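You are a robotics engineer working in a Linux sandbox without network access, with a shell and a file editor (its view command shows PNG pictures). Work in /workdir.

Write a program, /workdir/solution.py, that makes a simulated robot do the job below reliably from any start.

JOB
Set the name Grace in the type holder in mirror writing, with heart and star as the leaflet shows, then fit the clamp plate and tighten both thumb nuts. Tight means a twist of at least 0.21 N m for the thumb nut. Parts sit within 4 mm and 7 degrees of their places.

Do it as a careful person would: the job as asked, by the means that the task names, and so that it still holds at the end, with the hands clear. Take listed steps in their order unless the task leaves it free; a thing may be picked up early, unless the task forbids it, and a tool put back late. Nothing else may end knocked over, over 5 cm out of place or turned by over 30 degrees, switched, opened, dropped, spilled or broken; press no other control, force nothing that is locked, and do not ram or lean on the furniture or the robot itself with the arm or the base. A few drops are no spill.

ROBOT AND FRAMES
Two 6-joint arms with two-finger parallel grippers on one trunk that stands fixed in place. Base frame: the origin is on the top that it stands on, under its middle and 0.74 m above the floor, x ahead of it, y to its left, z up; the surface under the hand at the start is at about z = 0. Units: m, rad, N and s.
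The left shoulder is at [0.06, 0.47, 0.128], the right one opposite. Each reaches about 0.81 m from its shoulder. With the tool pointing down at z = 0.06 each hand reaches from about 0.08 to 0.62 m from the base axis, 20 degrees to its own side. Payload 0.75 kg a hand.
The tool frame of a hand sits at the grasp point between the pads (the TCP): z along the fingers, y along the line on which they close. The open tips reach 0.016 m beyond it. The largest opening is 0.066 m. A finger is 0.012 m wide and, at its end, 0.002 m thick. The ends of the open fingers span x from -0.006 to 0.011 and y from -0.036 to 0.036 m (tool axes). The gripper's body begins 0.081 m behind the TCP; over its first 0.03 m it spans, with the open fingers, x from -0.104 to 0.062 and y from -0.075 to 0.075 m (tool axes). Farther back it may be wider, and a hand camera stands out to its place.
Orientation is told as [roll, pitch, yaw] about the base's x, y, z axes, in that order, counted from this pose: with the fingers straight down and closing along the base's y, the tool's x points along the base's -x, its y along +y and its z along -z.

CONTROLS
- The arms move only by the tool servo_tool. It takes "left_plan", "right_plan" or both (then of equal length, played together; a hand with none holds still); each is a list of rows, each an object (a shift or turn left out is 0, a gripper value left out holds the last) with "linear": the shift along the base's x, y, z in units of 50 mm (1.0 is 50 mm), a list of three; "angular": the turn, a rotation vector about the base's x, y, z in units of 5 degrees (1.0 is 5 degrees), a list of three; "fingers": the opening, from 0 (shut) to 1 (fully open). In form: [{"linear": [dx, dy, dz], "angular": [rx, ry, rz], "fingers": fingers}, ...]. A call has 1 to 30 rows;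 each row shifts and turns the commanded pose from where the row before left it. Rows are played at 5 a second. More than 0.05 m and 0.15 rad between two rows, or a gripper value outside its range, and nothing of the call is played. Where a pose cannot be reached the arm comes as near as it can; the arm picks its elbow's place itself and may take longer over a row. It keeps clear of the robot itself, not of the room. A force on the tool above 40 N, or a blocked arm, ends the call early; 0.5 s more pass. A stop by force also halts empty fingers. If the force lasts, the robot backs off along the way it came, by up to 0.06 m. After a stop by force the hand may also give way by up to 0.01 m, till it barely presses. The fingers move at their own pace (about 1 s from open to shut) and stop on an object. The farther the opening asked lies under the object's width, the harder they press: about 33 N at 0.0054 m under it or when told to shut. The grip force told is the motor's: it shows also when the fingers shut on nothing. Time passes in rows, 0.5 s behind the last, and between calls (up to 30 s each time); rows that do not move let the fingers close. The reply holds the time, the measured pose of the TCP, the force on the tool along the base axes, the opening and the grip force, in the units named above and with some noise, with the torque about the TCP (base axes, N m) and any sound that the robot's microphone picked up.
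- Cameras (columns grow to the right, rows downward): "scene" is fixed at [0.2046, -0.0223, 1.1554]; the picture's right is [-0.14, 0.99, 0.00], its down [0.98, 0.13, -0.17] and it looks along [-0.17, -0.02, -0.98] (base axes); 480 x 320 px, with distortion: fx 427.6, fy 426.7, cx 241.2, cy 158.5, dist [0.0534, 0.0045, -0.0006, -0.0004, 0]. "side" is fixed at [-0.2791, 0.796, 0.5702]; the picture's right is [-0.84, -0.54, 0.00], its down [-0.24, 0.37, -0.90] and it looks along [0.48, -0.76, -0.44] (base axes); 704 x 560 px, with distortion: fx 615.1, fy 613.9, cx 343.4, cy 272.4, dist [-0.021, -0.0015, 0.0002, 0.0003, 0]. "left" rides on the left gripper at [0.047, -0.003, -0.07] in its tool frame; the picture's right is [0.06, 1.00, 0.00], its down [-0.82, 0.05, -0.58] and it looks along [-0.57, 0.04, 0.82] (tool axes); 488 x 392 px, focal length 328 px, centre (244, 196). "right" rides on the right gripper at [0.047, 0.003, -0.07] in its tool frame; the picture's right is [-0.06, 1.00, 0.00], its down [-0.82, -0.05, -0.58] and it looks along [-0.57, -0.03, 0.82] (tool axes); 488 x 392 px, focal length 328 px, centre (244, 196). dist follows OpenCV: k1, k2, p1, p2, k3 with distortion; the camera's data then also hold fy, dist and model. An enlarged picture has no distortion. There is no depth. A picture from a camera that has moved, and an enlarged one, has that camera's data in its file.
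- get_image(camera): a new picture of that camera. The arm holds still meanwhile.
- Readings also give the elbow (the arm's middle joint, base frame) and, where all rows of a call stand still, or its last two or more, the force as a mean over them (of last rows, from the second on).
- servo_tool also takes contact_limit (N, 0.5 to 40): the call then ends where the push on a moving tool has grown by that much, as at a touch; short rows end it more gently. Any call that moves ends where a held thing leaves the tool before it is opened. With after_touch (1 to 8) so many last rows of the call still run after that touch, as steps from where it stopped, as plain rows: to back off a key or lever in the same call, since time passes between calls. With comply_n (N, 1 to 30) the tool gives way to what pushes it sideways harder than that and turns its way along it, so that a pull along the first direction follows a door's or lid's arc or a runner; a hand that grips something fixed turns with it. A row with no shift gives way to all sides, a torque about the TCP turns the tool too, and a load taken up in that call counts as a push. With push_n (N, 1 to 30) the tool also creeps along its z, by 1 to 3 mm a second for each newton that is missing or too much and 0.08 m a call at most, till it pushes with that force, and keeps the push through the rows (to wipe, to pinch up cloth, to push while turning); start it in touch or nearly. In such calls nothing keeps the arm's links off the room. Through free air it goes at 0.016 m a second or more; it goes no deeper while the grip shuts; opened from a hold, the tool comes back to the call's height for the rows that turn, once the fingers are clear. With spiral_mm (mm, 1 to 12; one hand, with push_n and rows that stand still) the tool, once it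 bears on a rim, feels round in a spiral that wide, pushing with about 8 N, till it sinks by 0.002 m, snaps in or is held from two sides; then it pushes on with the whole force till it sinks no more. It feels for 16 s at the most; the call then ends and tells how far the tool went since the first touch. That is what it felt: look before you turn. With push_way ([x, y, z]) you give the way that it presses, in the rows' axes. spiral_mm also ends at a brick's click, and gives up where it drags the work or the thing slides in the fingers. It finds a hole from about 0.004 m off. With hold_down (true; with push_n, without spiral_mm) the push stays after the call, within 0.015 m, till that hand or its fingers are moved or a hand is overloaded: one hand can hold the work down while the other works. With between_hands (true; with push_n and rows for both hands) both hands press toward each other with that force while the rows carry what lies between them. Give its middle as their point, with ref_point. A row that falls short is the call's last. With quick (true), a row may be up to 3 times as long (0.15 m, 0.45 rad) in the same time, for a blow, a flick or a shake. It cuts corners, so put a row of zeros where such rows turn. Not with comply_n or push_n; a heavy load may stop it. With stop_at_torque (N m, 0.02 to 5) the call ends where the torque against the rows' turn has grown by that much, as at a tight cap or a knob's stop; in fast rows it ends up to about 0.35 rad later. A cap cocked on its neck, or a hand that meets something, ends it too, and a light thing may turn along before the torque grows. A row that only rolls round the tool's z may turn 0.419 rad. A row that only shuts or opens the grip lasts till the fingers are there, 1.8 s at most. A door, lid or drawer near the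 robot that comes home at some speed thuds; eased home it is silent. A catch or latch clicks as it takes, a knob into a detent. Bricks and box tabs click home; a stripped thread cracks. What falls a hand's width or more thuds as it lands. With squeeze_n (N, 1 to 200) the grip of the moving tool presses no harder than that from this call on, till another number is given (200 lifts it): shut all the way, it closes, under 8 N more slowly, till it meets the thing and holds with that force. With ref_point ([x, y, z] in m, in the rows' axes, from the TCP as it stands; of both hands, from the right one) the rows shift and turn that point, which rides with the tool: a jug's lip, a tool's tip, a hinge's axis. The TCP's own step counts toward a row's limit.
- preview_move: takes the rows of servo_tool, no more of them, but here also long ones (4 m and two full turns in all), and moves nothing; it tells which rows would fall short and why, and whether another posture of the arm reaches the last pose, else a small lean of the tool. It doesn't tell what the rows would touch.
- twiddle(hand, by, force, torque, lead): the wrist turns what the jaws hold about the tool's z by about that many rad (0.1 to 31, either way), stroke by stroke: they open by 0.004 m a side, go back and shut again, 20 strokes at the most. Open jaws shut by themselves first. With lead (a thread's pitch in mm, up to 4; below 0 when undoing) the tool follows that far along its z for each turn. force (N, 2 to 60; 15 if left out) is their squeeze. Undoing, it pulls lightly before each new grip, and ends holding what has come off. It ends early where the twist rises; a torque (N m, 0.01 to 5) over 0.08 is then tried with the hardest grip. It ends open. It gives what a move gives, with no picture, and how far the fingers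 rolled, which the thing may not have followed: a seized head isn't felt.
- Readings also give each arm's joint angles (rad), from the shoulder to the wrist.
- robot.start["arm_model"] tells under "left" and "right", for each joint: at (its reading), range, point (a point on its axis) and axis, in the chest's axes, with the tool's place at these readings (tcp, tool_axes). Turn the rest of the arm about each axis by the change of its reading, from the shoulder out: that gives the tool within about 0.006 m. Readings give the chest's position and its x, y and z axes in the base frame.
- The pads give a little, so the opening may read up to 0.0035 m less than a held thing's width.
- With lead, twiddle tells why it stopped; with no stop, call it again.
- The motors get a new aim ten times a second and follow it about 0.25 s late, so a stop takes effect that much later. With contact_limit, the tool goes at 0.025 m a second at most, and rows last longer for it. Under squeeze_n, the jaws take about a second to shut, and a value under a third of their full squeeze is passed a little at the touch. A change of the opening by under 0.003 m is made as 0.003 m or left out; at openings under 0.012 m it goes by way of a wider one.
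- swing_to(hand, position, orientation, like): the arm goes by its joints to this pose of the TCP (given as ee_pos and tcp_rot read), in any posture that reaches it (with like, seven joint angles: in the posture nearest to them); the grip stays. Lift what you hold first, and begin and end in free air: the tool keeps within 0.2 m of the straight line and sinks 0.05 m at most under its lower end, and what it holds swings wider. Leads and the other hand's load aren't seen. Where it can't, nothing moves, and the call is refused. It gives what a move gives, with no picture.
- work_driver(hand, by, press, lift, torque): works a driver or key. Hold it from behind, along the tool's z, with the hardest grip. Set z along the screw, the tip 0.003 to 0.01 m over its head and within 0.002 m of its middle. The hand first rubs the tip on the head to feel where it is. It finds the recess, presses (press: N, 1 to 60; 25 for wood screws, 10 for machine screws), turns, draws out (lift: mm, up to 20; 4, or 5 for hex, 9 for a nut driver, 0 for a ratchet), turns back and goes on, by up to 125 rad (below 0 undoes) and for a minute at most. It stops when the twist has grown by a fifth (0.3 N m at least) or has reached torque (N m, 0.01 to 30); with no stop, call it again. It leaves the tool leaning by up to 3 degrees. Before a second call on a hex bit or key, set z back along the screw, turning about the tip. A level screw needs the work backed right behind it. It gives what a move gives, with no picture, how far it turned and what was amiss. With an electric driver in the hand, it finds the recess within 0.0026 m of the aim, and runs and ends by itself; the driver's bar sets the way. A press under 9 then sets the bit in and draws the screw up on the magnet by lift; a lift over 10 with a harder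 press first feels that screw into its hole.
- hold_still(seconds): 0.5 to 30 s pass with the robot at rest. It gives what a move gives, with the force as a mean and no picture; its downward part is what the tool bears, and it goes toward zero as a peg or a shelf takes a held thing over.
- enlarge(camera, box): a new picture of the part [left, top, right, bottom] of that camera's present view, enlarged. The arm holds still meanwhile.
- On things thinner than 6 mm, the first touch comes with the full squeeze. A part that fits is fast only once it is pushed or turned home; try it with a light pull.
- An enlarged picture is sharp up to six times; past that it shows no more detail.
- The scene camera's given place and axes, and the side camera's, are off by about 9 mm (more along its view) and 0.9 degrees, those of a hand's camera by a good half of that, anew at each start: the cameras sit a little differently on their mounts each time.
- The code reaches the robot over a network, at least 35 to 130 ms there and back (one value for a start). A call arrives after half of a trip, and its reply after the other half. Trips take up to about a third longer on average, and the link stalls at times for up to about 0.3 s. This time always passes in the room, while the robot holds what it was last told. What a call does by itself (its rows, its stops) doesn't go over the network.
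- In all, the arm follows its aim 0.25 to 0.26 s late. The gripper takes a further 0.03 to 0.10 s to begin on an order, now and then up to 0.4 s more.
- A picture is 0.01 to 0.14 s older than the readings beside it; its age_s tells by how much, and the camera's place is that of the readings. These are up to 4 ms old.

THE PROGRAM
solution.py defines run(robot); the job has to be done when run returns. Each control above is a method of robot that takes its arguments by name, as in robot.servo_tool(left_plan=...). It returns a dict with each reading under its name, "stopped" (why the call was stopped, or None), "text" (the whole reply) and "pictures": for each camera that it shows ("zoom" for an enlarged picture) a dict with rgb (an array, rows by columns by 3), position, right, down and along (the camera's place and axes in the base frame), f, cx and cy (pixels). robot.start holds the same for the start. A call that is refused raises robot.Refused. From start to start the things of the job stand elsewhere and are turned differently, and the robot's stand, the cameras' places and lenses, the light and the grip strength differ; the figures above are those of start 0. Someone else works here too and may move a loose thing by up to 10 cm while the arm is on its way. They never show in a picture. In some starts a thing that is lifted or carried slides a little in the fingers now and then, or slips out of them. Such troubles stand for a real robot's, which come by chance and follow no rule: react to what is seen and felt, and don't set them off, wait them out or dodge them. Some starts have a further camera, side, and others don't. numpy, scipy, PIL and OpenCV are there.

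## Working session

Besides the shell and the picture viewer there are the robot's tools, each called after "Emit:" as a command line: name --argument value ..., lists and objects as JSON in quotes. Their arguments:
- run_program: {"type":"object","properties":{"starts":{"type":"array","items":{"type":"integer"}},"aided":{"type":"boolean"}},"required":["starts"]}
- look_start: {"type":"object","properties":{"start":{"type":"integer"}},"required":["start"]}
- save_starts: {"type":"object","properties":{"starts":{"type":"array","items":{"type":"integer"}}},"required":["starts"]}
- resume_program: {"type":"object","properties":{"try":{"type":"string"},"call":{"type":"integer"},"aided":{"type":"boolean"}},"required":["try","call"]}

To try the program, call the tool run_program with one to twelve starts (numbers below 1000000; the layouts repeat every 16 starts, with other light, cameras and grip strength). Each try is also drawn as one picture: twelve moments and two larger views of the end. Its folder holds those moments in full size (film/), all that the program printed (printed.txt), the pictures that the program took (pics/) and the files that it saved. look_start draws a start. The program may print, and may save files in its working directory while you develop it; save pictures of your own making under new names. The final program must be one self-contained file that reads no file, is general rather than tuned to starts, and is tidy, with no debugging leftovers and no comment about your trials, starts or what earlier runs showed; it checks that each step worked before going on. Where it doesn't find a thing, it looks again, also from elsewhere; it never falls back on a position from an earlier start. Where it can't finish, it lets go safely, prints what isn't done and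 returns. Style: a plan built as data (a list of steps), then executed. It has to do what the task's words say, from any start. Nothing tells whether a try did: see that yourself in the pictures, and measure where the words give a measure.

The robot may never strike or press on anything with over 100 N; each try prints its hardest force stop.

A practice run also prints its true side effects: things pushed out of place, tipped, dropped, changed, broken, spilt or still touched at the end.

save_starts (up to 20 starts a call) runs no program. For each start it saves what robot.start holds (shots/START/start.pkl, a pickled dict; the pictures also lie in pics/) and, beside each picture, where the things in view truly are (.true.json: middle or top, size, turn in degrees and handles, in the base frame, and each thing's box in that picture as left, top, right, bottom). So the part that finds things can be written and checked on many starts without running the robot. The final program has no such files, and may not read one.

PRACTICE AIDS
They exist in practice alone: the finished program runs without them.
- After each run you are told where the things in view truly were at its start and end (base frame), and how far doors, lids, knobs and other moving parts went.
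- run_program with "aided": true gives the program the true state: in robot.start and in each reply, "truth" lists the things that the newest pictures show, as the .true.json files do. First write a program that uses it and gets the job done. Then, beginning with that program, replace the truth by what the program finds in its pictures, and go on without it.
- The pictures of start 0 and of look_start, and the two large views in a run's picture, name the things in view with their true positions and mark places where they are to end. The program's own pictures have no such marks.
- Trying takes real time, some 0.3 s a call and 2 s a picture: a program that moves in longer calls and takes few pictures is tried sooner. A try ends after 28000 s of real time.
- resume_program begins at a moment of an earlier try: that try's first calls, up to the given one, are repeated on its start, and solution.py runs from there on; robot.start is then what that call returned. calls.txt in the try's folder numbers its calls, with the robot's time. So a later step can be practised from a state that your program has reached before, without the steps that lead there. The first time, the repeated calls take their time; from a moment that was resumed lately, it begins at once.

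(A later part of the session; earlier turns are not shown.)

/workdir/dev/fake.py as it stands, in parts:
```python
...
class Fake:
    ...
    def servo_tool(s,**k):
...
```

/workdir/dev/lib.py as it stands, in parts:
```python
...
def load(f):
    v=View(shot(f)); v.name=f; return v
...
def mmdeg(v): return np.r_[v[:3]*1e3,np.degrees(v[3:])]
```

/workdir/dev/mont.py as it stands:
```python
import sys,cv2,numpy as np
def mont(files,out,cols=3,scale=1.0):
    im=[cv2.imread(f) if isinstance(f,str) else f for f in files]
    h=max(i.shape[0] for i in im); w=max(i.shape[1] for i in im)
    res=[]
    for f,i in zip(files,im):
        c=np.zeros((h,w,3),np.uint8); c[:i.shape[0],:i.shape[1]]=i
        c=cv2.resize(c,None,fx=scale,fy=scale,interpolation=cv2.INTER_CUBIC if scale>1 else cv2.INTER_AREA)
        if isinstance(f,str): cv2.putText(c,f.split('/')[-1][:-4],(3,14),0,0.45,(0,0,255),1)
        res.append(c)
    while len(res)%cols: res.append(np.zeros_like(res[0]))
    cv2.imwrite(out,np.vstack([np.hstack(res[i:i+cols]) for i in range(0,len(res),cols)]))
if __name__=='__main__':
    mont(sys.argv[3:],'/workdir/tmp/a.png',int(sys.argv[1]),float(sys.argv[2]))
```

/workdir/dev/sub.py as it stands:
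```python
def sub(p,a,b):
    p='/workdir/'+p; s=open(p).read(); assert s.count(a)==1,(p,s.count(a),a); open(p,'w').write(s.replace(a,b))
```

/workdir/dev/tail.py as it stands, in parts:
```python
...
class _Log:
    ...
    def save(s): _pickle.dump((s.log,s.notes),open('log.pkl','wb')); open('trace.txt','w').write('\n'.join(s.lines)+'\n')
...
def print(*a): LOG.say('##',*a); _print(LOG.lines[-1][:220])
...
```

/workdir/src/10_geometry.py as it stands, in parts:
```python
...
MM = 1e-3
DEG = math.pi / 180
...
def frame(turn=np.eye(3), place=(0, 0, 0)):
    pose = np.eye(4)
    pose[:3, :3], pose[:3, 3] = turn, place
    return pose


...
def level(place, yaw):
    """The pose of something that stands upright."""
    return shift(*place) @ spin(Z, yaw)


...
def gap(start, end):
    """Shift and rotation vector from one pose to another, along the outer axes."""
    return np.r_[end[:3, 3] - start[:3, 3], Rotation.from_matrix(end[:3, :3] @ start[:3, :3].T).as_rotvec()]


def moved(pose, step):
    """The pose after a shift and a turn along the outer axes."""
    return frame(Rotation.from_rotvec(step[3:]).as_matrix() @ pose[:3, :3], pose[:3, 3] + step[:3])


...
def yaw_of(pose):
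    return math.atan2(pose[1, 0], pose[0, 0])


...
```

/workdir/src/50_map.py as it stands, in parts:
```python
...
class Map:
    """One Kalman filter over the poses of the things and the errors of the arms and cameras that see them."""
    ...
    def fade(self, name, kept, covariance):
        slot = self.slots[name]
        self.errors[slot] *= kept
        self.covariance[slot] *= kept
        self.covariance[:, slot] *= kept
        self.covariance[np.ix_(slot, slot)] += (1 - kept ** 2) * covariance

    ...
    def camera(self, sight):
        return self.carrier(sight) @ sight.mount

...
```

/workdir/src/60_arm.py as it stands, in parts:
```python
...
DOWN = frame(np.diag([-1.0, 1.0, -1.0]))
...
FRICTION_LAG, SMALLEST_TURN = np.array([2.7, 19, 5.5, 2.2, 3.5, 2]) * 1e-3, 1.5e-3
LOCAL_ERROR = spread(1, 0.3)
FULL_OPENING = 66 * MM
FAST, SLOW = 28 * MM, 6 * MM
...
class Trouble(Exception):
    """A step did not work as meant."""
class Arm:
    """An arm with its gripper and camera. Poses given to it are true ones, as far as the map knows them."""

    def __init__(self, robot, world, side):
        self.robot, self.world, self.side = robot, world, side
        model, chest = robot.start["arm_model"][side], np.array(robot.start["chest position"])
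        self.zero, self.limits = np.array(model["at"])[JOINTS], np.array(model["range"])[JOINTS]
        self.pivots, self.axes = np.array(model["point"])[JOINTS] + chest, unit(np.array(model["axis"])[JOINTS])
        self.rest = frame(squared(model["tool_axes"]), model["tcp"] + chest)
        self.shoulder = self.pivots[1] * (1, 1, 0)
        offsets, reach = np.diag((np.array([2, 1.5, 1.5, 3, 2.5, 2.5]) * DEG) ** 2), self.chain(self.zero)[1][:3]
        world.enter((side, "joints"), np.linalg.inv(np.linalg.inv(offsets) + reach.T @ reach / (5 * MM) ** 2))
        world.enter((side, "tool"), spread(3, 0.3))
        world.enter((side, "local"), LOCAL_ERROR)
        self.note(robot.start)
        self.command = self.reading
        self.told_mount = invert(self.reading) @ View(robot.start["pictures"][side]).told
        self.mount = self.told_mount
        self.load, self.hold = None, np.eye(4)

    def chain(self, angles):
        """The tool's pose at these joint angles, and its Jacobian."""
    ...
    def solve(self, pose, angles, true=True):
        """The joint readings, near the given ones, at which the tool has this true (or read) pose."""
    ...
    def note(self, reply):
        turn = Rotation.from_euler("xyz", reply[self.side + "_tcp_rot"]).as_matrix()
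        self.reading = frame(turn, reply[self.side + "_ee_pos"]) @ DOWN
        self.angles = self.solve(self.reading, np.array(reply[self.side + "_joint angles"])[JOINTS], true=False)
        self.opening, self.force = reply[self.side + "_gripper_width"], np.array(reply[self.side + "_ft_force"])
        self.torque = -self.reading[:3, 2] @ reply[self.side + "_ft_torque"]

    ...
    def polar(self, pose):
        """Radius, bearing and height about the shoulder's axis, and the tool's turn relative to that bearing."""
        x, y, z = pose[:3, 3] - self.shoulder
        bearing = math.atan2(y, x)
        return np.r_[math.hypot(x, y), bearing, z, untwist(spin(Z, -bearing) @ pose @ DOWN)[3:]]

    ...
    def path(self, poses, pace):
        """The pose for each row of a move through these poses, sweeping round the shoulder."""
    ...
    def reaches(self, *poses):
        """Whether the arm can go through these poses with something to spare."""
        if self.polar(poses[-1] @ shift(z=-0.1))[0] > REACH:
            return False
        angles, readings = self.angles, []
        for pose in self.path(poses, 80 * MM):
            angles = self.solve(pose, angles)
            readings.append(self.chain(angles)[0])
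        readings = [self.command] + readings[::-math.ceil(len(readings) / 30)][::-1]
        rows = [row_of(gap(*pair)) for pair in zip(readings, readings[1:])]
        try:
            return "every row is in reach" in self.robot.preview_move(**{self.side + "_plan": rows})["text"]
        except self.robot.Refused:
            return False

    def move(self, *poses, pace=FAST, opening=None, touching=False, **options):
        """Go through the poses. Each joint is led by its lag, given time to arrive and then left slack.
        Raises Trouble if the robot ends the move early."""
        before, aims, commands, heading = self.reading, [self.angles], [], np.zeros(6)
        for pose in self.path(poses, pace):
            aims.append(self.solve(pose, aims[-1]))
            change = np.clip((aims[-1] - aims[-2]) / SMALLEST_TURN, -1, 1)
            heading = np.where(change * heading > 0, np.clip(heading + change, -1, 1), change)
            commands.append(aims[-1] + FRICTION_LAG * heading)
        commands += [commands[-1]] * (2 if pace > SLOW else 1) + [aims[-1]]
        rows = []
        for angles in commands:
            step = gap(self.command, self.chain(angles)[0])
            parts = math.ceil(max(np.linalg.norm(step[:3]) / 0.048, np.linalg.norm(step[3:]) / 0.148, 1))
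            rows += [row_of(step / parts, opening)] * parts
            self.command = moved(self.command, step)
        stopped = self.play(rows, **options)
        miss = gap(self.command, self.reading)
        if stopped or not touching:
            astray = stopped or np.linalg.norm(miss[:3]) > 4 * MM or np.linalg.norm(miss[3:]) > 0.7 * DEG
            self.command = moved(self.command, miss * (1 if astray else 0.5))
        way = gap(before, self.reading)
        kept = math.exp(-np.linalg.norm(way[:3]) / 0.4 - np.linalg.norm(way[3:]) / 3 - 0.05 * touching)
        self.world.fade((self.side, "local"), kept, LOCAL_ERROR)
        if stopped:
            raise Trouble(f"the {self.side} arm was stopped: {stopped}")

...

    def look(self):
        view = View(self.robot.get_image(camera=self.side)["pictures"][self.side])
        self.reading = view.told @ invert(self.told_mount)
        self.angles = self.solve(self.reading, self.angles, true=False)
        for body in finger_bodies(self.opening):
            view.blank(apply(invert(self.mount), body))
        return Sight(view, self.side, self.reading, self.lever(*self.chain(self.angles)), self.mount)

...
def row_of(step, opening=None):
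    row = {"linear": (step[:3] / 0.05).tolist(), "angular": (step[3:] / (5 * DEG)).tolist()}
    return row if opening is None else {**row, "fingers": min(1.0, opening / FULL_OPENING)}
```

```bash
cd /workdir && cat dev/tail.py dev/resume.py dev/sub.py dev/pick.py dev/st.py dev/lay.py; python3 dev/lay.py; ls runs | tail -5; ls runs/024_start2
```

```text
# ---- dev only
import pickle as _pickle, time as _time, traceback as _tb, base64 as _b64, zlib as _z
np.set_printoptions(precision=2, suppress=True, linewidth=200)
def mmdeg(v): return np.r_[v[:3]*1e3, np.degrees(v[3:])]
class _Log:
    def __init__(s, robot):
        s.r=robot; s.log=[('start',{},s.strip(robot.start))]; s.start=robot.start; s.Refused=robot.Refused; s.notes=[]; s.last=robot.start; s.lines=[]; s.base=globals().get('BASE',0)
    def strip(s, r):
        d=dict(r); d['pictures']={c:{k:v for k,v in p.items() if k!='rgb'} for c,p in r.get('pictures',{}).items()}; return d
    def __getattr__(s, name):
        def f(**k):
            try: r=getattr(s.r,name)(**k)
            except s.Refused as e:
                s.log.append((name,k,{'refused':str(e)})); s.say('REFUSED',name,e); raise
            s.log.append((name,k,s.strip(r)))
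            if 'time' in r: s.last=r
            if r.get('stopped') or name=='twiddle' or 'sound' in r.get('text',''): s.say('  !',name,r.get('stopped'),[l for l in r['text'].split('\n') if 'sound' in l or 'rolled' in l])
            return r
        return f
    def say(s,*a): s.lines.append('%d t%.0f '%(len(s.log)-1,s.last.get('time',0))+' '.join(str(x) for x in a))
    def save(s): _pickle.dump((s.log,s.notes),open('log.pkl','wb')); open('trace.txt','w').write('\n'.join(s.lines)+'\n')
_locate=locate
def locate(shape,view,guess,doubt,screens=()):
    t=_time.process_time(); f=_locate(shape,view,guess,doubt,screens)
    nm=lambda sh:next(k for k,v in {**TYPES,**{k:v for k,v in globals().items() if isinstance(v,Shape)}}.items() if v is sh)
    LOG.notes.append(dict(kind='fit',call=len(LOG.log)-1,shape=nm(shape),guess=guess,doubt=doubt,fit=tuple(f),screens=[(nm(a),b) for a,b in screens],clear=cv2.imencode('.png',view.clear)[1],cpu=_time.process_time()-t))
    return f
def _trace(cls,name,show):
    f=getattr(cls,name)
    def g(self,*a,**k):
        r=f(self,*a,**k); LOG.say(' ',name,*show(self,r,*a)); return r
    setattr(cls,name,g)
def _fits(): return ' '.join('%s%.2f'%(n['shape'][:2],n['fit'][1]) for n in LOG.notes if n['kind']=='fit' and n['call']==len(LOG.log)-1)
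_trace(Hands,'go',lambda s,r,arm,anchor,goal,marks:(arm.side[0],anchor,(goal[:3,3]*1e3).round(1),'miss',mmdeg(r).round(1),'F',arm.force,_fits()))
_trace(Hands,'pick',lambda s,r,arm,name,*a:(arm.side,name,r,mmdeg(untwist(DOWN@arm.hold)).round(1),arm.opening))
_trace(Hands,'put_down',lambda s,r,arm:(arm.side,))
_trace(Hands,'take_in',lambda s,r,chart,sight:(sorted(s.known),'room %.3f'%s.room,' '.join('%s%.2f'%(r[1][:2],r[0]) for r in sorted(getattr(chart,'readings',[]),key=lambda r:-r[0])[:11])))
_trace(Job,'straddle',lambda s,r,name:(name,round(r*1e3,2)))
_trace(Job,'check',lambda s,r,name,goal,*a:(name,mmdeg(gap(goal,s.in_holder(name))).round(1),_fits()))
_trace(Arm,'roll',lambda s,r,a:(round(a/DEG),round(s.torque,2),round(yaw_of(s.reading)/DEG,1)))
_print=print
def print(*a): LOG.say('##',*a); _print(LOG.lines[-1][:220])
def _state(job): return dict(world=job.world.__dict__,arms=[{k:v for k,v in a.__dict__.items() if k not in('robot','world')} for a in job.arms],job={k:v for k,v in job.__dict__.items() if k not in('robot','world','arms','left','right')})
_attempt=attempt
def attempt(job,words,action,name):
    LOG.say('STEP',words); LOG.notes.append(dict(kind='state',call=len(LOG.log)-1+LOG.base,step=words,state=_pickle.dumps(_state(job))))
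    r=_attempt(job,words,action,name); LOG.save(); return r
if 'STATE' in globals():
    def _init(job,robot):
        S=_pickle.loads(_z.decompress(_b64.b64decode(STATE))); job.robot=robot; job.world=Map(); job.world.__dict__.update(S['world']); job.__dict__.update(S['job'])
        job.arms=job.left,job.right=[Arm.__new__(Arm) for _ in range(2)]
        for a,d in zip(job.arms,S['arms']): a.__dict__.update(d,robot=robot,world=job.world)
    Job.__init__=_init; PLAN=PLAN[([p[0] for p in PLAN]+['clear the hands']).index(STEP):]
if 'UNTIL' in globals(): PLAN=PLAN[:[p[0] for p in PLAN].index(UNTIL)+1]
_run=run
def run(robot):
    global LOG
    LOG=_Log(robot)
    try: _run(LOG)
    except Exception: _print(_tb.format_exc())
    finally:
        LOG.save(); _print('calls',len(LOG.log),'time',LOG.last['time'],'cpu',round(_time.process_time(),1))
# python3 dev/resume.py RUN "step words" ["until words"] [extra files] : build a dev program that starts at that step
import sys,glob,pickle,base64,zlib,os
d=glob.glob('/workdir/runs/'+sys.argv[1]+'*')[0]; L,N=pickle.load(open(d+'/log.pkl','rb'))
n=[n for n in N if n['kind']=='state' and sys.argv[2] in n['step']][0]
s='\nSTATE=%r\nSTEP=%r\nBASE=%d\n'%(base64.b64encode(zlib.compress(n['state'])).decode(),n['step'],n['call'])
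if len(sys.argv)>3 and sys.argv[3]: s+='UNTIL=%r\n'%sys.argv[3]
open('/workdir/tmp/state.py','w').write(s); os.system('/workdir/build.sh dev tmp/state.py '+' '.join(sys.argv[4:])); print('resume',os.path.basename(d),n['call'])
def sub(p,a,b):
    p='/workdir/'+p; s=open(p).read(); assert s.count(a)==1,(p,s.count(a),a); open(p,'w').write(s.replace(a,b))
# python3 dev/pick.py RUN scale cols call call ... : overlays of chosen calls (nearest picture at or after)
from lib import *
from show import loadrun,getshape
d=glob.glob('runs/'+sys.argv[1]+'*')[0]; L,N,P=loadrun(d); sc=float(sys.argv[2]); ims=[]
for c in map(int,sys.argv[4:]):
    i=min(k for k in P if k>=c); v=load(P[i]); ns=[n for n in N if n['call']==i]
    if ns: v.clear=cv2.imdecode(ns[0]['clear'],0)
    im=cv2.resize(np.ascontiguousarray(v.rgb[:,:,::-1]),None,fx=sc,fy=sc,interpolation=cv2.INTER_CUBIC)
    if os.environ.get('G'): im=(255*(im/255.)**float(os.environ['G'])).astype(np.uint8)
    for k,n in enumerate(ns*(not os.environ.get('RAW'))):
        f=Fit(*n['fit']); _,px,_=v.trace(getshape(n['shape']),f.pose,[(getshape(s),p) for s,p in n['screens']])
        for u in px: cv2.circle(im,tuple(np.round(((u+.5)*sc-.5)*16).astype(int)),10,[(0,0,255),(0,255,0),(255,0,255),(255,255,0)][k%4],-1,cv2.LINE_AA,4)
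    cv2.putText(im,'%d '%i+' '.join('%s %.2f'%(n['shape'][:5],n['fit'][1]) for n in ns[:5]),(3,im.shape[0]-6),0,.45,(0,255,255),1); ims.append(im)
mont(ims,'tmp/a.png',int(sys.argv[3]),1)
from lib import *
for r in sys.argv[1:]:
  for d in sorted(glob.glob('runs/'+r+'*')):
    L,N=pickle.load(open(d+'/log.pkl','rb'))
    for n in N:
        if n['kind']!='state': continue
        S=pickle.loads(n['state']); w=S['world']; e=lambda k:mmdeg(w['errors'][w['slots'][k]]).round(1); sg=np.sqrt(np.diag(w['covariance']))
        print(n['call'],n['step'][-12:],'tool',e(('right','tool')),(sg[w['slots']['right','tool']][:3]*1e3).round(1),'joints',np.degrees(w['errors'][w['slots']['right','joints']]).round(1),'local',e(('right','local')),'H',mmdeg(untwist(w['poses']['holder'])).round(1) if 'holder' in w['poses'] else '')
    print([mmdeg(untwist(invert(a['told_mount'])@a['mount'])) for a in S['arms']])
import json,glob,sys
def truth(s):
    T={}
    for f in glob.glob(f'/workdir/shots/{s}/pics/*.true.json'):
        for t in json.load(open(f))['things']:
            L=T.setdefault(t['name'],[])
            if t.get('centre') not in [x.get('centre') for x in L]: L.append(t)
    return T
if __name__=='__main__':
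  for s in range(36):
    T=truth(s)
    f=lambda n:' '.join('(%.3f,%.3f,%.3f|%s,%s)'%(*t['centre'],t.get('yaw'),t.get('tilt')) for t in T.get(n,[]))
    g=lambda n:' '.join('(%.3f,%.3f)'%(*t['centre'][:2],) for t in T.get(n,[]))
    print(s,'H',g('type holder'),'C',g('type case'),[t['yaw'] for t in T.get('type case',[])],'P',f('clamp plate'),'R',g('plate rest'),[t['yaw'] for t in T.get('plate rest',[])],'N',g('thumb nut'),'L',g('leaflet'))
  print(T.keys())
0 H  C (0.117,0.207) [-64.0] P (-0.099,-0.104,0.003|4.0,0) R (0.210,-0.270) [-90.0] N (0.219,0.017) (-0.035,-0.212) L (0.361,-0.172)
1 H (0.300,-0.263) C (0.293,0.090) [-94.0] P (0.430,-0.334,0.016|63.0,0) R (0.432,-0.247) [-97.0] N (0.209,-0.381) (0.137,-0.309) L (0.632,-0.190)
2 H (0.300,-0.163) C (0.199,0.176) [-66.0] P (0.436,-0.331,0.011|-69.0,25) R (0.409,-0.288) [-78.0] N (0.225,-0.171) (0.390,-0.143) L (0.628,-0.167)
3 H (0.250,-0.213) C (0.250,0.135) [-118.0] P (0.339,-0.271,0.017|-101.0,0) R (0.339,-0.271) [-101.0] N (0.131,-0.365) (0.423,-0.184) L (0.569,-0.225)
4 H (0.250,-0.213) C (0.181,0.154) [-83.0] P (0.327,-0.387,0.011|-89.0,25) R (0.360,-0.320) [-90.0] N (0.176,-0.331) (0.374,-0.129) L (0.579,-0.151)
5 H (0.150,-0.213) C (0.220,0.126) [-103.0] P (0.291,-0.335,0.016|-76.0,0) R (0.302,-0.249) [-87.0] N (0.038,-0.320) (0.231,-0.166) L (0.474,-0.148)
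6 H (0.250,-0.213) C (0.281,0.114) [-111.0] P (0.354,-0.367,0.016|103.0,17) R (0.333,-0.337) [-97.0] N (0.086,-0.197) (0.424,-0.107) L (0.566,-0.262)
7 H (0.300,-0.263) C (0.275,0.121) [-104.0] P (0.379,-0.292,0.011|87.0,25) R (0.410,-0.370) [-90.0] N (0.203,-0.265) (0.123,-0.281) L (0.592,-0.203)
8 H (0.200,-0.263) C (0.303,0.075) [-86.0] P (0.295,-0.481,0.016|-99.0,0) R (0.291,-0.386) [-86.0] N (0.285,-0.187) (0.085,-0.224) L (0.515,-0.171)
9 H (0.300,-0.263) C (0.218,0.115) [-54.0] P (0.405,-0.259,0.011|-97.0,25) R (0.383,-0.300) [-92.0] N (0.188,-0.453) (0.203,-0.348) L (0.619,-0.259)
10 H (0.300,-0.263) C (0.227,0.113) [-61.0] P (0.410,-0.135,0.003|-85.0,0) R (0.410,-0.370) [-90.0] N (0.148,-0.370) (0.485,-0.223) L (0.641,-0.137)
11 H (0.300,-0.263) C (0.304,0.061) [-74.0] P (0.431,-0.305,0.011|-96.0,25) R (0.410,-0.431) [-79.0] N (0.157,-0.206) (0.385,-0.109) L (0.641,-0.137)
12 H (0.200,-0.263) C (0.225,0.123) [-112.0] P (0.349,-0.218,0.012|80.0,5) R (0.310,-0.370) [-90.0] N (0.103,-0.179) (0.263,-0.166) L (0.544,-0.234)
13 H (0.300,-0.263) C (0.250,0.071) [-59.0] P (0.433,-0.333,0.016|76.0,0) R (0.454,-0.314) [-91.0] N (0.207,-0.167) (0.204,-0.456) L (0.614,-0.282)
14 H (0.300,-0.263) C (0.228,0.063) [-88.0] P (0.427,-0.072,0.003|95.0,0) R (0.410,-0.370) [-90.0] N (0.122,-0.114) (0.132,-0.359) L (0.627,-0.191)
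15 H (0.250,-0.213) C (0.191,0.122) [-54.0] P (0.371,-0.339,0.016|-77.0,6) R (0.380,-0.262) [-97.0] N (0.308,-0.179) (0.168,-0.321) L (0.567,-0.140)
16 H  C (0.117,0.207) [-64.0] P (-0.099,-0.104,0.003|4.0,0) R (0.210,-0.270) [-90.0] N (0.219,0.017) (-0.035,-0.212) L (0.361,-0.172)
17 H (0.300,-0.263) C (0.293,0.090) [-94.0] P (0.430,-0.334,0.016|63.0,0) R (0.432,-0.247) [-97.0] N (0.209,-0.381) (0.137,-0.309) L (0.632,-0.190)
18 H (0.300,-0.163) C (0.199,0.176) [-66.0] P (0.436,-0.331,0.011|-69.0,25) R (0.409,-0.288) [-78.0] N (0.225,-0.171) (0.390,-0.143) L (0.628,-0.167)
19 H (0.250,-0.213) C (0.250,0.135) [-118.0] P (0.339,-0.271,0.017|-101.0,0) R (0.339,-0.271) [-101.0] N (0.131,-0.365) (0.423,-0.184) L (0.569,-0.225)
20 H (0.250,-0.213) C (0.181,0.154) [-83.0] P (0.327,-0.387,0.011|-89.0,25) R (0.360,-0.320) [-90.0] N (0.176,-0.331) (0.374,-0.129) L (0.579,-0.151)
21 H (0.150,-0.213) C (0.220,0.126) [-103.0] P (0.291,-0.335,0.016|-76.0,0) R (0.302,-0.249) [-87.0] N (0.038,-0.320) (0.231,-0.166) L (0.474,-0.148)
22 H (0.250,-0.213) C (0.281,0.114) [-111.0] P (0.354,-0.367,0.016|103.0,17) R (0.333,-0.337) [-97.0] N (0.086,-0.197) (0.424,-0.107) L (0.566,-0.262)
23 H (0.300,-0.263) C (0.275,0.121) [-104.0] P (0.379,-0.292,0.011|87.0,25) R (0.410,-0.370) [-90.0] N (0.203,-0.265) (0.123,-0.281) L (0.592,-0.203)
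24 H (0.200,-0.263) C (0.303,0.075) [-86.0] P (0.295,-0.481,0.016|-99.0,0) R (0.291,-0.386) [-86.0] N (0.285,-0.187) (0.085,-0.224) L (0.515,-0.171)
25 H (0.300,-0.263) C (0.218,0.115) [-54.0] P (0.405,-0.259,0.011|-97.0,25) R (0.383,-0.300) [-92.0] N (0.188,-0.453) (0.203,-0.348) L (0.619,-0.259)
26 H (0.300,-0.263) C (0.227,0.113) [-61.0] P (0.410,-0.135,0.003|-85.0,0) R (0.410,-0.370) [-90.0] N (0.148,-0.370) (0.485,-0.223) L (0.641,-0.137)
27 H (0.300,-0.263) C (0.304,0.061) [-74.0] P (0.431,-0.305,0.011|-96.0,25) R (0.410,-0.431) [-79.0] N (0.157,-0.206) (0.385,-0.109) L (0.641,-0.137)
28 H (0.200,-0.263) C (0.225,0.123) [-112.0] P (0.349,-0.218,0.012|80.0,5) R (0.310,-0.370) [-90.0] N (0.103,-0.179) (0.263,-0.166) L (0.544,-0.234)
29 H (0.300,-0.263) C (0.250,0.071) [-59.0] P (0.433,-0.333,0.016|76.0,0) R (0.454,-0.314) [-91.0] N (0.207,-0.167) (0.204,-0.456) L (0.614,-0.282)
30 H (0.300,-0.263) C (0.228,0.063) [-88.0] P (0.427,-0.072,0.003|95.0,0) R (0.410,-0.370) [-90.0] N (0.122,-0.114) (0.132,-0.359) L (0.627,-0.191)
31 H (0.250,-0.213) C (0.191,0.122) [-54.0] P (0.371,-0.339,0.016|-77.0,6) R (0.380,-0.262) [-97.0] N (0.308,-0.179) (0.168,-0.321) L (0.567,-0.140)
32 H  C (0.117,0.207) [-64.0] P (-0.099,-0.104,0.003|4.0,0) R (0.210,-0.270) [-90.0] N (0.219,0.017) (-0.035,-0.212) L (0.361,-0.172)
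33 H (0.300,-0.263) C (0.293,0.090) [-94.0] P (0.430,-0.334,0.016|63.0,0) R (0.432,-0.247) [-97.0] N (0.209,-0.381) (0.137,-0.309) L (0.632,-0.190)
34 H (0.300,-0.163) C (0.199,0.176) [-66.0] P (0.436,-0.331,0.011|-69.0,25) R (0.409,-0.288) [-78.0] N (0.225,-0.171) (0.390,-0.143) L (0.628,-0.167)
35 H (0.250,-0.213) C (0.250,0.135) [-118.0] P (0.339,-0.271,0.017|-101.0,0) R (0.339,-0.271) [-101.0] N (0.131,-0.365) (0.423,-0.184) L (0.569,-0.225)
dict_keys(['star type', 'letter e type', 'letter c type', 'letter a type', 'letter r type', 'letter g type', 'heart type', 'clamp plate', 'thumb nut', 'letter b type', 'type holder', 'type case', 'letter k type', 'plate rest', 'leaflet'])
022_start19
022_start21
022_start25
023_start19
024_start2
calls.txt
film
film.png
log.pkl
pics
printed.txt
solution.py
trace.txt
```

```bash
cd /workdir && awk '$1>=440 && $1<=560' runs/024_start2/trace.txt | cut -c1-230; cat runs/024_start2/printed.txt | cut -c1-300
```

```text
442 t475   go r holder [ 0.  0. 22.] miss [-2.9  0.7  1.5  0.6  0.2 -0.2] F [-1.  -0.2 -2.2] PL0.84 st0.85 E0.85 C0.78 A0.81 R0.79
444 t476   go r holder [ 0.  0. 22.] miss [-2.5  0.4  1.3  0.4  0.2 -0.1] F [-0.3  1.7 -2.8] PL0.85 st0.83 E0.84 C0.77 A0.79 R0.80
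446 t478   go r holder [ 0.  0. 18.] miss [-0.8  0.5  0.8  0.4 -0.3 -0.1] F [ 0.2  0.4 -3.1] PL0.88 st0.72 E0.84 C0.77 A0.79 R0.82
448 t479   go r holder [ 0.  0. 18.] miss [-0.9  0.2  0.3  0.2 -0.5 -0. ] F [2.  3.8 3.4] PL0.89 st0.73 E0.82 C0.80 A0.81 R0.86
450 t480   go r holder [ 0.  0. 18.] miss [-0.6  0.4  0.3  0.2 -0.6  0. ] F [ 0.4 -0.3 -2.2] PL0.85 st0.75 E0.87 C0.79 A0.80 R0.88
452 t482   go r holder [ 0.   0.  12.5] miss [ 0.3 -0.6 -1.2  0.  -0.2 -0.1] F [ 2.1  2.9 -2.3] PL0.88 st0.58 E0.76 C0.74 A0.75 R0.83
454 t484   go r holder [0.  1.5 7. ] miss [ 0.5 -0.9 -2.1  0.1 -0.2 -0.1] F [ 0.7  1.7 -1.8] PL0.88 st0.80 E0.91 C0.88 A0.84 R0.96
456 t485   go r holder [0. 1. 1.] miss [ 0.4 -0.8  0.9 -0.7 -0.5 -0.1] F [-1.6 -0.6 -1.3] PL0.87 st0.82 E0.92 C0.88 A0.87 R0.95
460 t488   check plate [ 0.3  0.1  1.8 -0.2 -0.3 -0. ] PL0.92
460 t488 STEP screw on the far nut
465 t494   go r far nut [ 0.5 -0.  37.8] miss [ 1.6 -0.4 -1.3 -0.1 -0.2 -1.5] F [ 1.5  1.5 -0.6] NU0.91
467 t496   go r far nut [ 0.5 -0.  19.8] miss [ 0.5  0.8  0.1 -0.  -0.2 -0.3] F [ 0.1  0.5 -0.8] NU0.91
470 t498   pick right far nut True [ -1.1   0.  -19.7   0.    0.6   0.6] 0.027
474 t504   go r holder [-97.5   0.   24. ] miss [-0.3 -1.2 -1.1  0.1  0.2  0.3] F [-1.5 -3.4 -2. ] NU0.83 PL0.85 st1.00 E0.00
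476 t506   go r holder [-97.5   0.   18. ] miss [-1.6  0.2 -0.5  0.2  0.3 -0.1] F [-0.2 -1.8 -0.5] NU0.76 NU0.77 PL0.83 st1.00 E0.00
478 t507   go r holder [-97.5   0.   18. ] miss [-0.8 -0.3  0.3  0.1  0.1  0.1] F [-2.2 -4.5 -1.4] NU0.77 NU0.77 PL0.88 st0.97 E0.00
480 t508   go r holder [-97.5   0.   18. ] miss [-1.7  0.8  2.8  0.3  0.2 -0.2] F [0.6 0.5 0.8] NU0.79 NU0.79 PL0.80 st1.00 E0.00
482 t510   go r holder [-97.5   0.   18. ] miss [-2.9  1.2  2.7  0.4  0.4 -0.2] F [1.6 3.4 1. ] NU0.80 NU0.80 PL0.76 st0.00 E0.00
484 t511   go r holder [-97.5   0.   18. ] miss [-1.1  0.3  1.1  0.1  0.2 -0.2] F [-0.7  0.4 -0.6] NU0.77 NU0.78 PL0.77 st1.00 E0.00
486 t513   go r holder [-97.5   0.   12.5] miss [-1.4  0.2 -2.  -0.1  1.1  0. ] F [1.  2.3 4.7] NU0.71 NU0.77 PL0.81 st0.97 E0.00
487 t533   ! twiddle None ['fingers rolled: 6.283']
494 t546   go r far nut [ 0.5  0.  37.8] miss [-1.5  1.1  1.1 -1.4  0.4  0.6] F [-0.5  0.3  0.4] NU0.63 PL0.82
496 t548   go r far nut [ 0.5  0.  20.8] miss [ 1.7  0.4 -1.2  0.2  0.1 -0. ] F [ 0.1  1.6 -0.3] NU0.62 PL0.80
498 t549   go r far nut [ 0.5  0.  20.8] miss [ 1.5 -1.  -1.1 -0.1  0.1  0. ] F [3.4 5.1 0.7] NU0.62 PL0.85
500 t550   go r far nut [ 0.5  0.  20.8] miss [ 0.5  0.1 -2.8  0.2  0.1  0. ] F [3.  5.9 0.7] NU0.68 PL0.81
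502 t552   go r far nut [ 0.5  0.  20.8] miss [-1.4 -0.3 -1.8 -0.2  0.7 -0.4] F [-2.4 -3.7 -1.3] NU0.67 PL0.92
504 t553   go r far nut [ 0.5  0.  20.8] miss [ 0.9  0.6 -1.   0.1 -0.   0. ] F [ 0.8  1.4 -0.5] NU0.62 PL0.85
504 t553   straddle far nut 5.93
505 t615   ! twiddle None ['fingers rolled: 6.283']
512 t627   go r far nut [ 0.5  0.  37.8] miss [-1.1  3.6 -2.2 -0.1  0.4 -0.4] F [-0.5 -1.3  0.1] NU0.78 PL0.92
514 t629   go r far nut [ 0.5  0.  37.8] miss [ 0.8 -0.3  0.8  0.   0.2  0.3] F [-0.4 -2.5 -0.8] NU0.72 PL0.91
516 t630   go r far nut [ 0.5  0.  20.8] miss [ 1.1 -0.7  0.6 -0.3 -0.4 -0.2] F [1.1 1.2 0.2] NU0.78 PL0.92
518 t632   go r far nut [ 0.5  0.  20.8] miss [-0.3  0.2  1.2  0.  -0.  -0.3] F [-0.4 -1.7 -0.4] NU0.78 PL0.94
520 t633   go r far nut [ 0.5  0.  20.8] miss [-0.  -0.6 -2.4 -0.   0.2 -0.1] F [1.6 2.6 0.7] NU0.74 PL0.85
522 t634   go r far nut [ 0.5  0.  20.8] miss [-0.2  0.3 -2.2  0.   0.3  0. ] F [-1.1 -2.4 -1.3] NU0.78 PL0.94
524 t636   go r far nut [ 0.5  0.  20.8] miss [ 0.3 -0.2 -1.4 -0.1  0.2  0. ] F [-1.2 -3.  -0.7] NU0.77 PL0.92
524 t636   straddle far nut 5.47
525 t710   ! twiddle the twist at the wrist rose to the torque asked for ['fingers rolled: 3.787']
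531 t718   go r far nut [ 0.5  0.  37.8] miss [-3.4  1.5 -1.3 -0.   0.4  0.6] F [ 1.6  1.2 -0.1] NU0.69 PL0.86
533 t719   go r far nut [ 0.5  0.  37.8] miss [-1.5  1.1 -1.   0.   0.5 -0. ] F [-0.7 -1.2 -0.8] NU0.59 PL0.75
535 t721   go r far nut [ 0.5  0.  20.8] miss [ 0.6  0.   0.4 -0.4 -0.1  0.1] F [ 0.9 -0.9 -0.5] NU0.76 PL0.85
535 t721   straddle far nut 5.03
536 t818   ! twiddle the grip shut on nothing ['fingers rolled: 8.168']
538 t822   ! servo_tool stopped in row 4 (right hand): the held thing left the tool; the commanded pose is now the measured one []
538 t822 ## screw on the far nut: the right arm was stopped: stopped in row 4 (right hand): the held thing left the tool; the commanded pose is now the measured one
546 t834   go r far nut [ 0.5  0.  37.8] miss [-2.3  0.4 -0.5 -0.7  0.9  0.5] F [-1.5 -2.6 -0.4] NU0.69 PL0.61
548 t836   go r far nut [ 0.5  0.  37.8] miss [ 0.9  0.1  0.6 -0.5  0.2  0.1] F [-1.4 -2.4 -0.6] NU0.72 PL0.53
550 t838   go r far nut [ 0.5  0.  20.8] miss [ 0.6  0.8  0.7 -0.2  0.4  0.1] F [0.5 1.4 0.7] NU0.66 PL0.62
552 t839   go r far nut [ 0.5  0.  20.8] miss [ 1.4  0.3 -0.7  0.   0.2  0. ] F [-0.6  0.3 -0.6] NU0.61 PL0.63
554 t840   go r far nut [ 0.5  0.  20.8] miss [ 1.1  0.1 -2.7  0.1  0.3  0. ] F [3.2 5.3 0.1] NU0.64 PL0.59
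556 t842   go r far nut [ 0.5  0.  20.8] miss [ 0.6 -0.3 -1.7 -0.   0.3  0. ] F [2.  5.  0.6] NU0.64 PL0.64
558 t843   go r far nut [ 0.5  0.  20.8] miss [ 0.2 -0.  -0.2 -0.1  0.1 -0.3] F [ 0.5  1.8 -0.7] NU0.65 PL0.61
558 t843   straddle far nut 8.92
559 t903   ! twiddle the twist at the wrist rose to the torque asked for ['fingers rolled: 4.119']
538 t822 ## screw on the far nut: the right arm was stopped: stopped in row 4 (right hand): the held thing left the tool; the commanded pose is now the measured one
580 t997 ## screw on the near nut: near nut is not where it was
743 t1354 ## tighten the near nut: near nut is not on its stud
Traceback (most recent call last):
  File "solution.py", line 1361, in run
    try: _run(LOG)
         ~~~~^^^^^
  File "solution.py", line 1296, in run
    while steps and attempt(job, *steps[0]):
                    ~~~~~~~^^^^^^^^^^^^^^^^
  File "solution.py", line 1349, in attempt
    r=_attempt(job,words,action,name); LOG.save(); return r
  File "solution.py", line 1287, in attempt
    action(job, name)
    ~~~~~~^^^^^^^^^^^
  File "solution.py", line 1250, in tighten
    if self.straddle(name) > 1.5 * MM:
       ~~~~~~~~~~~~~^^^^^^
  File "solution.py", line 1333, in g
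    r=f(self,*a,**k); LOG.say(' ',name,*show(self,r,*a)); return r
  File "solution.py", line 1230, in straddle
    self.placed.remove(name)
    ~~~~~~~~~~~~~~~~~~^^^^^^
ValueError: list.remove(x): x not in list

calls 750 time 1360.8 cpu 35.4
```

```bash
cd /workdir && cat dev/lib.py && cat > dev/c1.py <<'E'
from lib import *
d=glob.glob('runs/'+sys.argv[1]+'*')[0]; L,N=pickle.load(open(d+'/log.pkl','rb'))
rd=lambda r:frame(Rotation.from_euler("xyz",r['right_tcp_rot']).as_matrix(),r['right_ee_pos'])@DOWN
C=rd(L[0][2]); C[:3,:3]=DOWN[:3,:3]
m=L[0][2]['arm_model']['right']; print(np.array(m['point'][6])-m['tcp'], m['axis'][6], m['tool_axes'])
for i,(n,k,r) in enumerate(L):
    if n=='servo_tool' and 'right_plan' in k and 'refused' not in r:
        for row in k['right_plan']: C=moved(C,np.r_[np.array(row['linear'])*.05,np.array(row['angular'])*5*DEG])
        if r['stopped'] or 'commanded pose is now' in r['text']: C=rd(r); print(i,'rebase')
        if i%25<2 or 470<i<490: print(i,mmdeg(gap(C,rd(r))).round(1),rd(r)[:3,3].round(2))
    if n=='twiddle': break
E
python3 dev/c1.py 024
```

```text
import sys,os,glob,json,pickle,time
sys.path.insert(0,'/workdir/dev')
for _f in sorted(glob.glob('/workdir/src/*.py')): exec(compile(open(_f).read(),_f,'exec'))
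from mont import mont
np.set_printoptions(precision=2,suppress=True,linewidth=200)
def shot(f):
    j=json.load(open(f[:-4]+'.json')); j['rgb']=np.ascontiguousarray(cv2.imread(f)[:,:,::-1]); return j
def load(f):
    v=View(shot(f)); v.name=f; return v
def draw(v,items,scale=1,text='',screens=()):
    im=cv2.resize(np.ascontiguousarray(v.rgb[:,:,::-1]),None,fx=scale,fy=scale,interpolation=cv2.INTER_CUBIC)
    for k,(sh,pose) in enumerate(items):
        _,px,n=v.trace(sh,pose,screens)
        for u in px: cv2.circle(im,tuple(np.round(((u+.5)*scale-.5)*16).astype(int)),11,[(0,0,255),(0,255,0),(255,0,255),(255,255,0)][k%4],-1,cv2.LINE_AA,4)
    cv2.putText(im,text,(3,im.shape[0]-6),0,.45,(0,255,255),1); return im
def mmdeg(v): return np.r_[v[:3]*1e3,np.degrees(v[3:])]
[0.  0.  0.1] [-0.0072, -0.0138, -0.9999] [[-1.0, -0.0006, 0.0065], [-0.0007, 0.9999, -0.0138], [-0.0064, -0.0138, -0.9999]]
50 [-0.7 -4.2 -3.5 -1.6  1.1 -0. ] [ 0.2  -0.    0.04]
126 [-1.2 -4.1  0.5 -1.1  1.1 -0.2] [ 0.3  -0.06  0.04]
175 [-1.9 -4.9 -3.3 -1.6  1.3  0. ] [ 0.3  -0.08  0.05]
226 [-2.8 -5.3 -0.3 -1.3  1.4 -0.1] [ 0.3  -0.1   0.05]
275 [-3.8 -4.8 -2.2 -1.6  1.6  0. ] [ 0.3  -0.12  0.07]
350 [-3.  -3.7  1.5 -1.2  1.1  0.1] [ 0.3  -0.13  0.05]
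401 [-2.3 -3.8  2.2 -1.   1.  -0.1] [ 0.3  -0.15  0.06]
426 [-4.7 -3.5  2.7 -0.6  1.8  0. ] [ 0.44 -0.33  0.03]
451 [-3.3 -4.4 -1.5 -1.5  1.3  0.2] [ 0.3  -0.1   0.05]
471 [-3.  -6.  -3.7 -1.9  1.3  0.2] [ 0.3  -0.05  0.08]
473 [-4.2 -5.9 -5.1 -2.   1.3  0.4] [ 0.3  -0.    0.06]
475 [-3.4 -5.  -4.7 -1.6  1.2  0.1] [0.3  0.   0.06]
477 [-3.7 -5.4 -4.2 -1.6  1.3  0.2] [ 0.3  -0.    0.06]
479 [-3.  -4.5 -1.4 -1.4  1.2 -0. ] [0.3  0.   0.06]
481 [-2.2 -3.   0.1 -1.   0.9 -0. ] [0.3  0.   0.06]
483 [-2.3 -2.9 -0.4 -0.9  0.9 -0.1] [0.3  0.   0.06]
485 [-2.6 -4.1 -1.2 -1.2  1.1  0.1] [ 0.3  -0.    0.05]
```

```bash
cd /workdir && cat > dev/c2.py <<'E'
from lib import *
d=glob.glob('runs/'+sys.argv[1]+'*')[0]; L,N=pickle.load(open(d+'/log.pkl','rb'))
rd=lambda r:frame(Rotation.from_euler("xyz",r['right_tcp_rot']).as_matrix(),r['right_ee_pos'])@DOWN
class R: pass
rb=R(); rb.start=L[0][2]; rb.start['pictures']['right']['rgb']=np.zeros((9,9,3),np.uint8)
arm=Arm(rb,Map(),'right')
print(L[0][2]['right_ee_pos'],L[0][2]['right_tcp_rot'])
C=rd(L[0][2]); C[:3,:3]=DOWN[:3,:3]; rows=[]
for i,(n,k,r) in enumerate(L):
    if n=='servo_tool' and 'right_plan' in k and 'refused' not in r:
        for row in k['right_plan']: C=moved(C,np.r_[np.array(row['linear'])*.05,np.array(row['angular'])*5*DEG])
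        if r['stopped'] or 'commanded pose is now' in r['text']: C=rd(r); print(i,'rebase')
        arm.note(r); sag=(arm.solve(C,arm.angles,true=False)-arm.angles)*1e3
        rows.append(np.r_[i,arm.polar(arm.reading)[[0,1,2,5]],sag,arm.angles])
    if n=='twiddle': break
rows=np.array(rows); np.save('tmp/sag.npy',rows)
for r in rows[::5]: print(int(r[0]),r[1:5].round(2),r[5:11].round(0))
E
python3 dev/c2.py 024; grep -h -o "[^;]*commanded pose[^\"]*" runs/*/calls.txt runs/*/trace.txt | sort | uniq -c | head; python3 - <<'E'
import pickle,glob,re,collections
c=collections.Counter()
for f in glob.glob('/workdir/runs/*/log.pkl'):
    try: L=pickle.load(open(f,'rb'))
    except Exception as e: continue
    L=L[0] if isinstance(L,tuple) else L
    for e in L:
        r=e[2] if len(e)>2 else {}
        if e[0]=='servo_tool' and isinstance(r,dict) and 'text' in r:
            for l in r['text'].split('\n'):
                if not re.match(r'(left|right)_|time|chest',l): c[re.sub(r'[-\d.]+','#',l)[:260],bool(r['stopped'])]+=1
for k,v in c.most_common(25): print(v,k)
E
```

```text
[0.2881, -0.0302, 0.2189] [-0.014, 0.007, 0.0]
2 [ 0.21 -0.79  0.21  0.01] [ 14. -12.  33.  -9. -34.  17.]
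52 [0.49 1.28 0.02 0.35] [  5.  -5.   6.  -9. -27.   6.]
61 [0.49 1.05 0.07 0.59] [  3. -10.  12.  -8. -33.   8.]
71 [0.49 1.05 0.04 0.59] [  7.  -2.   9. -10. -51.   8.]
105 [0.49 1.28 0.04 0.34] [  3.  -7.   7.  -7. -27.   3.]
114 [0.47 1.03 0.08 0.6 ] [  2. -14.  14.  -8. -34.   8.]
124 [0.47 1.03 0.04 0.6 ] [  5.  -6.   1.  -7. -27.  12.]
134 [0.22 0.85 0.13 0.08] [  7.  21.  20. -11. -36.  16.]
164 [0.49 1.28 0.02 0.35] [  4.  -1.  -5.  -8. -27.  12.]
173 [0.46 1.01 0.05 0.62] [  5.  -4.  -2. -10. -29.   9.]
183 [0.46 1.01 0.04 0.62] [  7.   1.  -1.  -7. -34.  13.]
211 [0.49 1.28 0.02 0.36] [  3.  -1.  -3. -10. -25.  11.]
220 [0.44 0.99 0.07 0.64] [  5.  -2.   5.  -8. -29.  11.]
230 [0.45 0.99 0.05 0.64] [  4.  -3.   6. -13. -31.  13.]
240 [0.22 0.85 0.13 0.09] [  6.  21.  21. -11. -41.  18.]
272 [0.49 1.28 0.02 0.36] [  2.  -2.  -2.  -8. -28.   7.]
281 [0.43 0.96 0.05 0.67] [  6.  -1.   8. -10. -32.   9.]
291 [0.43 0.97 0.04 0.67] [  4.   4.   9. -11. -33.  12.]
327 [0.49 1.28 0.07 0.34] [  5.  -3.   0.  -9. -28.   6.]
337 [0.49 1.28 0.02 0.35] [  2.   1.  -2.  -8. -26.   9.]
346 [0.41 0.94 0.05 0.69] [  4.  -1.   5.  -9. -36.  13.]
356 [0.42 0.95 0.04 0.69] [  4.   6.  -0.  -8. -40.  13.]
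390 [0.49 1.28 0.02 0.35] [  1.  -2.   3.  -6. -32.   9.]
399 [0.4  0.91 0.07 0.71] [  4.  -4.  14.  -6. -41.   6.]
409 [0.4  0.92 0.05 0.71] [  5.   1.   3.  -7. -37.  15.]
419 [0.47 1.02 0.08 0.61] [  3.  -4.   0.  -5. -27.   7.]
430 [0.41 0.35 0.03 1.62] [  6.  -2.   8.  -2. -30.   6.]
439 [0.45 0.99 0.08 0.65] [  2.  -7.  -1.  -7. -32.  12.]
449 [0.45 0.99 0.06 0.64] [  2.  -4.   6.  -6. -31.  10.]
458 [0.45 0.99 0.07 0.65] [  1.  -1.   0.  -6. -31.  11.]
469 [0.47 0.78 0.02 0.91] [  2.  -9.   5.  -8. -34.  10.]
479 [0.53 1.09 0.06 0.51] [  1.  -4.   4.  -8. -30.   5.]
      1  the commanded pose is now the measured one
      1  the commanded pose is now the measured one []
1507 ("right joints allow a turn about the tool's z of: [#, #]", False)
192 ("left joints allow a turn about the tool's z of: [#, #]", False)
18 ('right hand out of reach, approached as far as the arm can: row # (row #: joint # at its end (# is at the shoulder); short by # m and # rad)', False)
2 ("right hand out of reach, approached as far as the arm can: row # (row #: the arm would meet the robot's body; short by # m and # rad)", False)
1 ("right joints allow a turn about the tool's z of: [#, #]", True)
1 ('stopped in row # (right hand): the held thing left the tool; the commanded pose is now the measured one', True)
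```

```bash
cd /workdir && cp -r src tmp/src_024 && python3 - <<'E'
import sys; sys.path.insert(0,'dev')
from sub import sub
A='src/60_arm.py'
sub(A,'''        self.command = self.reading
        self.told_mount =''','''        self.command = level(self.reading[:3, 3], yaw_of(self.reading @ DOWN)) @ DOWN
        self.aim, self.sag = self.angles, self.solve(self.command, self.angles, true=False) - self.angles
        self.told_mount =''')
sub(A,'''    """An arm with its gripper and camera. Poses given to it are true ones, as far as the map knows them."""''',
'''    """An arm with its gripper and camera. Poses given to it are true ones, as far as the map knows them.
    `command` is the pose that the robot was last told, `sag` how far the joints come to rest short of it."""''')
sub(A,'''        self.opening, self.force = reply[self.side + "_gripper_width"], np.array(reply[self.side + "_ft_force"])
''','''        self.opening = reply[self.side + "_gripper_width"]
''')
sub(A,'''            readings.append(self.chain(angles)[0])''','''            readings.append(self.chain(angles + self.sag)[0])''')
s=open(A).read()
a=s.index('    def move(self'); b=s.index('    def look(self')
s=s[:a]+'''    def move(self, *poses, pace=FAST, opening=None, touching=False):
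        """Go through the poses. Each joint is led by its lag, given time to arrive and then left slack.
        Raises Trouble if the robot ends the move early."""
        before, self.aim, commands, heading = self.reading, self.angles, [], np.zeros(6)
        for pose in self.path(poses, pace):
            last, self.aim = self.aim, self.solve(pose, self.aim)
            change = np.clip((self.aim - last) / SMALLEST_TURN, -1, 1)
            heading = np.where(change * heading > 0, np.clip(heading + change, -1, 1), change)
            commands.append(self.aim + FRICTION_LAG * heading)
        stopped = self.play(self.rows(commands + [commands[-1]] * (2 if pace > SLOW else 1) + [self.aim], opening))
        way, miss = gap(before, self.reading), gap(self.chain(self.aim)[0], self.reading)
        kept = math.exp(-np.linalg.norm(way[:3]) / 0.4 - np.linalg.norm(way[3:]) / 3 - 0.05 * touching)
        self.world.fade((self.side, "local"), kept, LOCAL_ERROR)
        if stopped:
            raise Trouble(f"the {self.side} arm was stopped: {stopped}")
        if not touching:
            astray = np.linalg.norm(miss[:3]) > 4 * MM or np.linalg.norm(miss[3:]) > 0.7 * DEG
            self.sag = np.clip(self.sag + (self.aim - self.angles) * (1 if astray else 0.5), -MOST_SAG, MOST_SAG)

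    def roll(self, angle, **options):
        """Turn the wrist alone, about the tool's z. Gives how far it got."""
        before, halves = self.angles[5], [self.aim + np.eye(6)[5] * angle * part for part in (0.5, 1)]
        self.aim = halves[1]
        if self.play(self.rows(halves, turn=0.44 if "quick" in options else 0.148), **options):
            self.aim[5] = self.angles[5]
        return self.angles[5] - before

    def grip(self, opening):
        self.play([row_of(np.zeros(6), opening)])

    def rows(self, commands, opening=None, turn=0.148):
        """The rows that take the joints through these angles."""
        rows = []
        for angles in commands:
            step = gap(self.command, self.chain(angles + self.sag)[0])
            parts = math.ceil(max(np.linalg.norm(step[:3]) / 0.048, np.linalg.norm(step[3:]) / turn, 1))
            rows += [row_of(step / parts, opening)] * parts
            self.command = moved(self.command, step)
        return rows

    def play(self, rows, **options):
        """Gives the reason if the robot ends the rows early."""
        for first in range(0, len(rows), 30):
            reply = self.robot.servo_tool(**{self.side + "_plan": rows[first:first + 30]}, **options)
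            self.note(reply)
            if reply["stopped"]:
                self.command = self.reading
                return reply["stopped"]
            if "out of reach" in reply["text"]:
                self.command = self.chain(self.angles + self.sag)[0]
                return "out of reach"
        return None

'''+s[b:]
s=s.replace("1.5e-3\nLOCAL_ERROR","1.5e-3\nMOST_SAG = 0.08\nLOCAL_ERROR")
open(A,'w').write(s)
E
sed -n 1,45p src/60_arm.py; grep -n "squeeze_n\|options" src/80_job.py
```

```text
# ------------------------------------------------------------------ the arms

DOWN = frame(np.diag([-1.0, 1.0, -1.0]))
JOINTS = [0, 1, 3, 4, 5, 6]
FRICTION_LAG, SMALLEST_TURN = np.array([2.7, 19, 5.5, 2.2, 3.5, 2]) * 1e-3, 1.5e-3
MOST_SAG = 0.08
LOCAL_ERROR = spread(1, 0.3)
FULL_OPENING = 66 * MM
FAST, SLOW = 28 * MM, 6 * MM
REACH = 0.56


class Trouble(Exception):
    """A step did not work as meant."""


class Arm:
    """An arm with its gripper and camera. Poses given to it are true ones, as far as the map knows them.
    `command` is the pose that the robot was last told, `sag` how far the joints come to rest short of it."""

    def __init__(self, robot, world, side):
        self.robot, self.world, self.side = robot, world, side
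        model, chest = robot.start["arm_model"][side], np.array(robot.start["chest position"])
        self.zero, self.limits = np.array(model["at"])[JOINTS], np.array(model["range"])[JOINTS]
        self.pivots, self.axes = np.array(model["point"])[JOINTS] + chest, unit(np.array(model["axis"])[JOINTS])
        self.rest = frame(squared(model["tool_axes"]), model["tcp"] + chest)
        self.shoulder = self.pivots[1] * (1, 1, 0)
        offsets, reach = np.diag((np.array([2, 1.5, 1.5, 3, 2.5, 2.5]) * DEG) ** 2), self.chain(self.zero)[1][:3]
        world.enter((side, "joints"), np.linalg.inv(np.linalg.inv(offsets) + reach.T @ reach / (5 * MM) ** 2))
        world.enter((side, "tool"), spread(3, 0.3))
        world.enter((side, "local"), LOCAL_ERROR)
        self.note(robot.start)
        self.command = level(self.reading[:3, 3], yaw_of(self.reading @ DOWN)) @ DOWN
        self.aim, self.sag = self.angles, self.solve(self.command, self.angles, true=False) - self.angles
        self.told_mount = invert(self.reading) @ View(robot.start["pictures"][side]).told
        self.mount = self.told_mount
        self.load, self.hold = None, np.eye(4)

    def chain(self, angles):
        """The tool's pose at these joint angles, and its Jacobian."""
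        turns = Rotation.from_rotvec(self.axes * (angles - self.zero)[:, None]).as_matrix()
        pose, axes, pivots = np.eye(4), [], []
        for turn, axis, pivot in zip(turns, self.axes, self.pivots):
153:    def go(self, arm, anchor, goal, marks, **options):
155:        arm.move(self.world.poses[anchor] @ goal @ invert(arm.hold), **{"pace": SLOW, **options})
201:        arm.grip(0, squeeze_n=200)
402:            arm.grip(0, squeeze_n=200)
```

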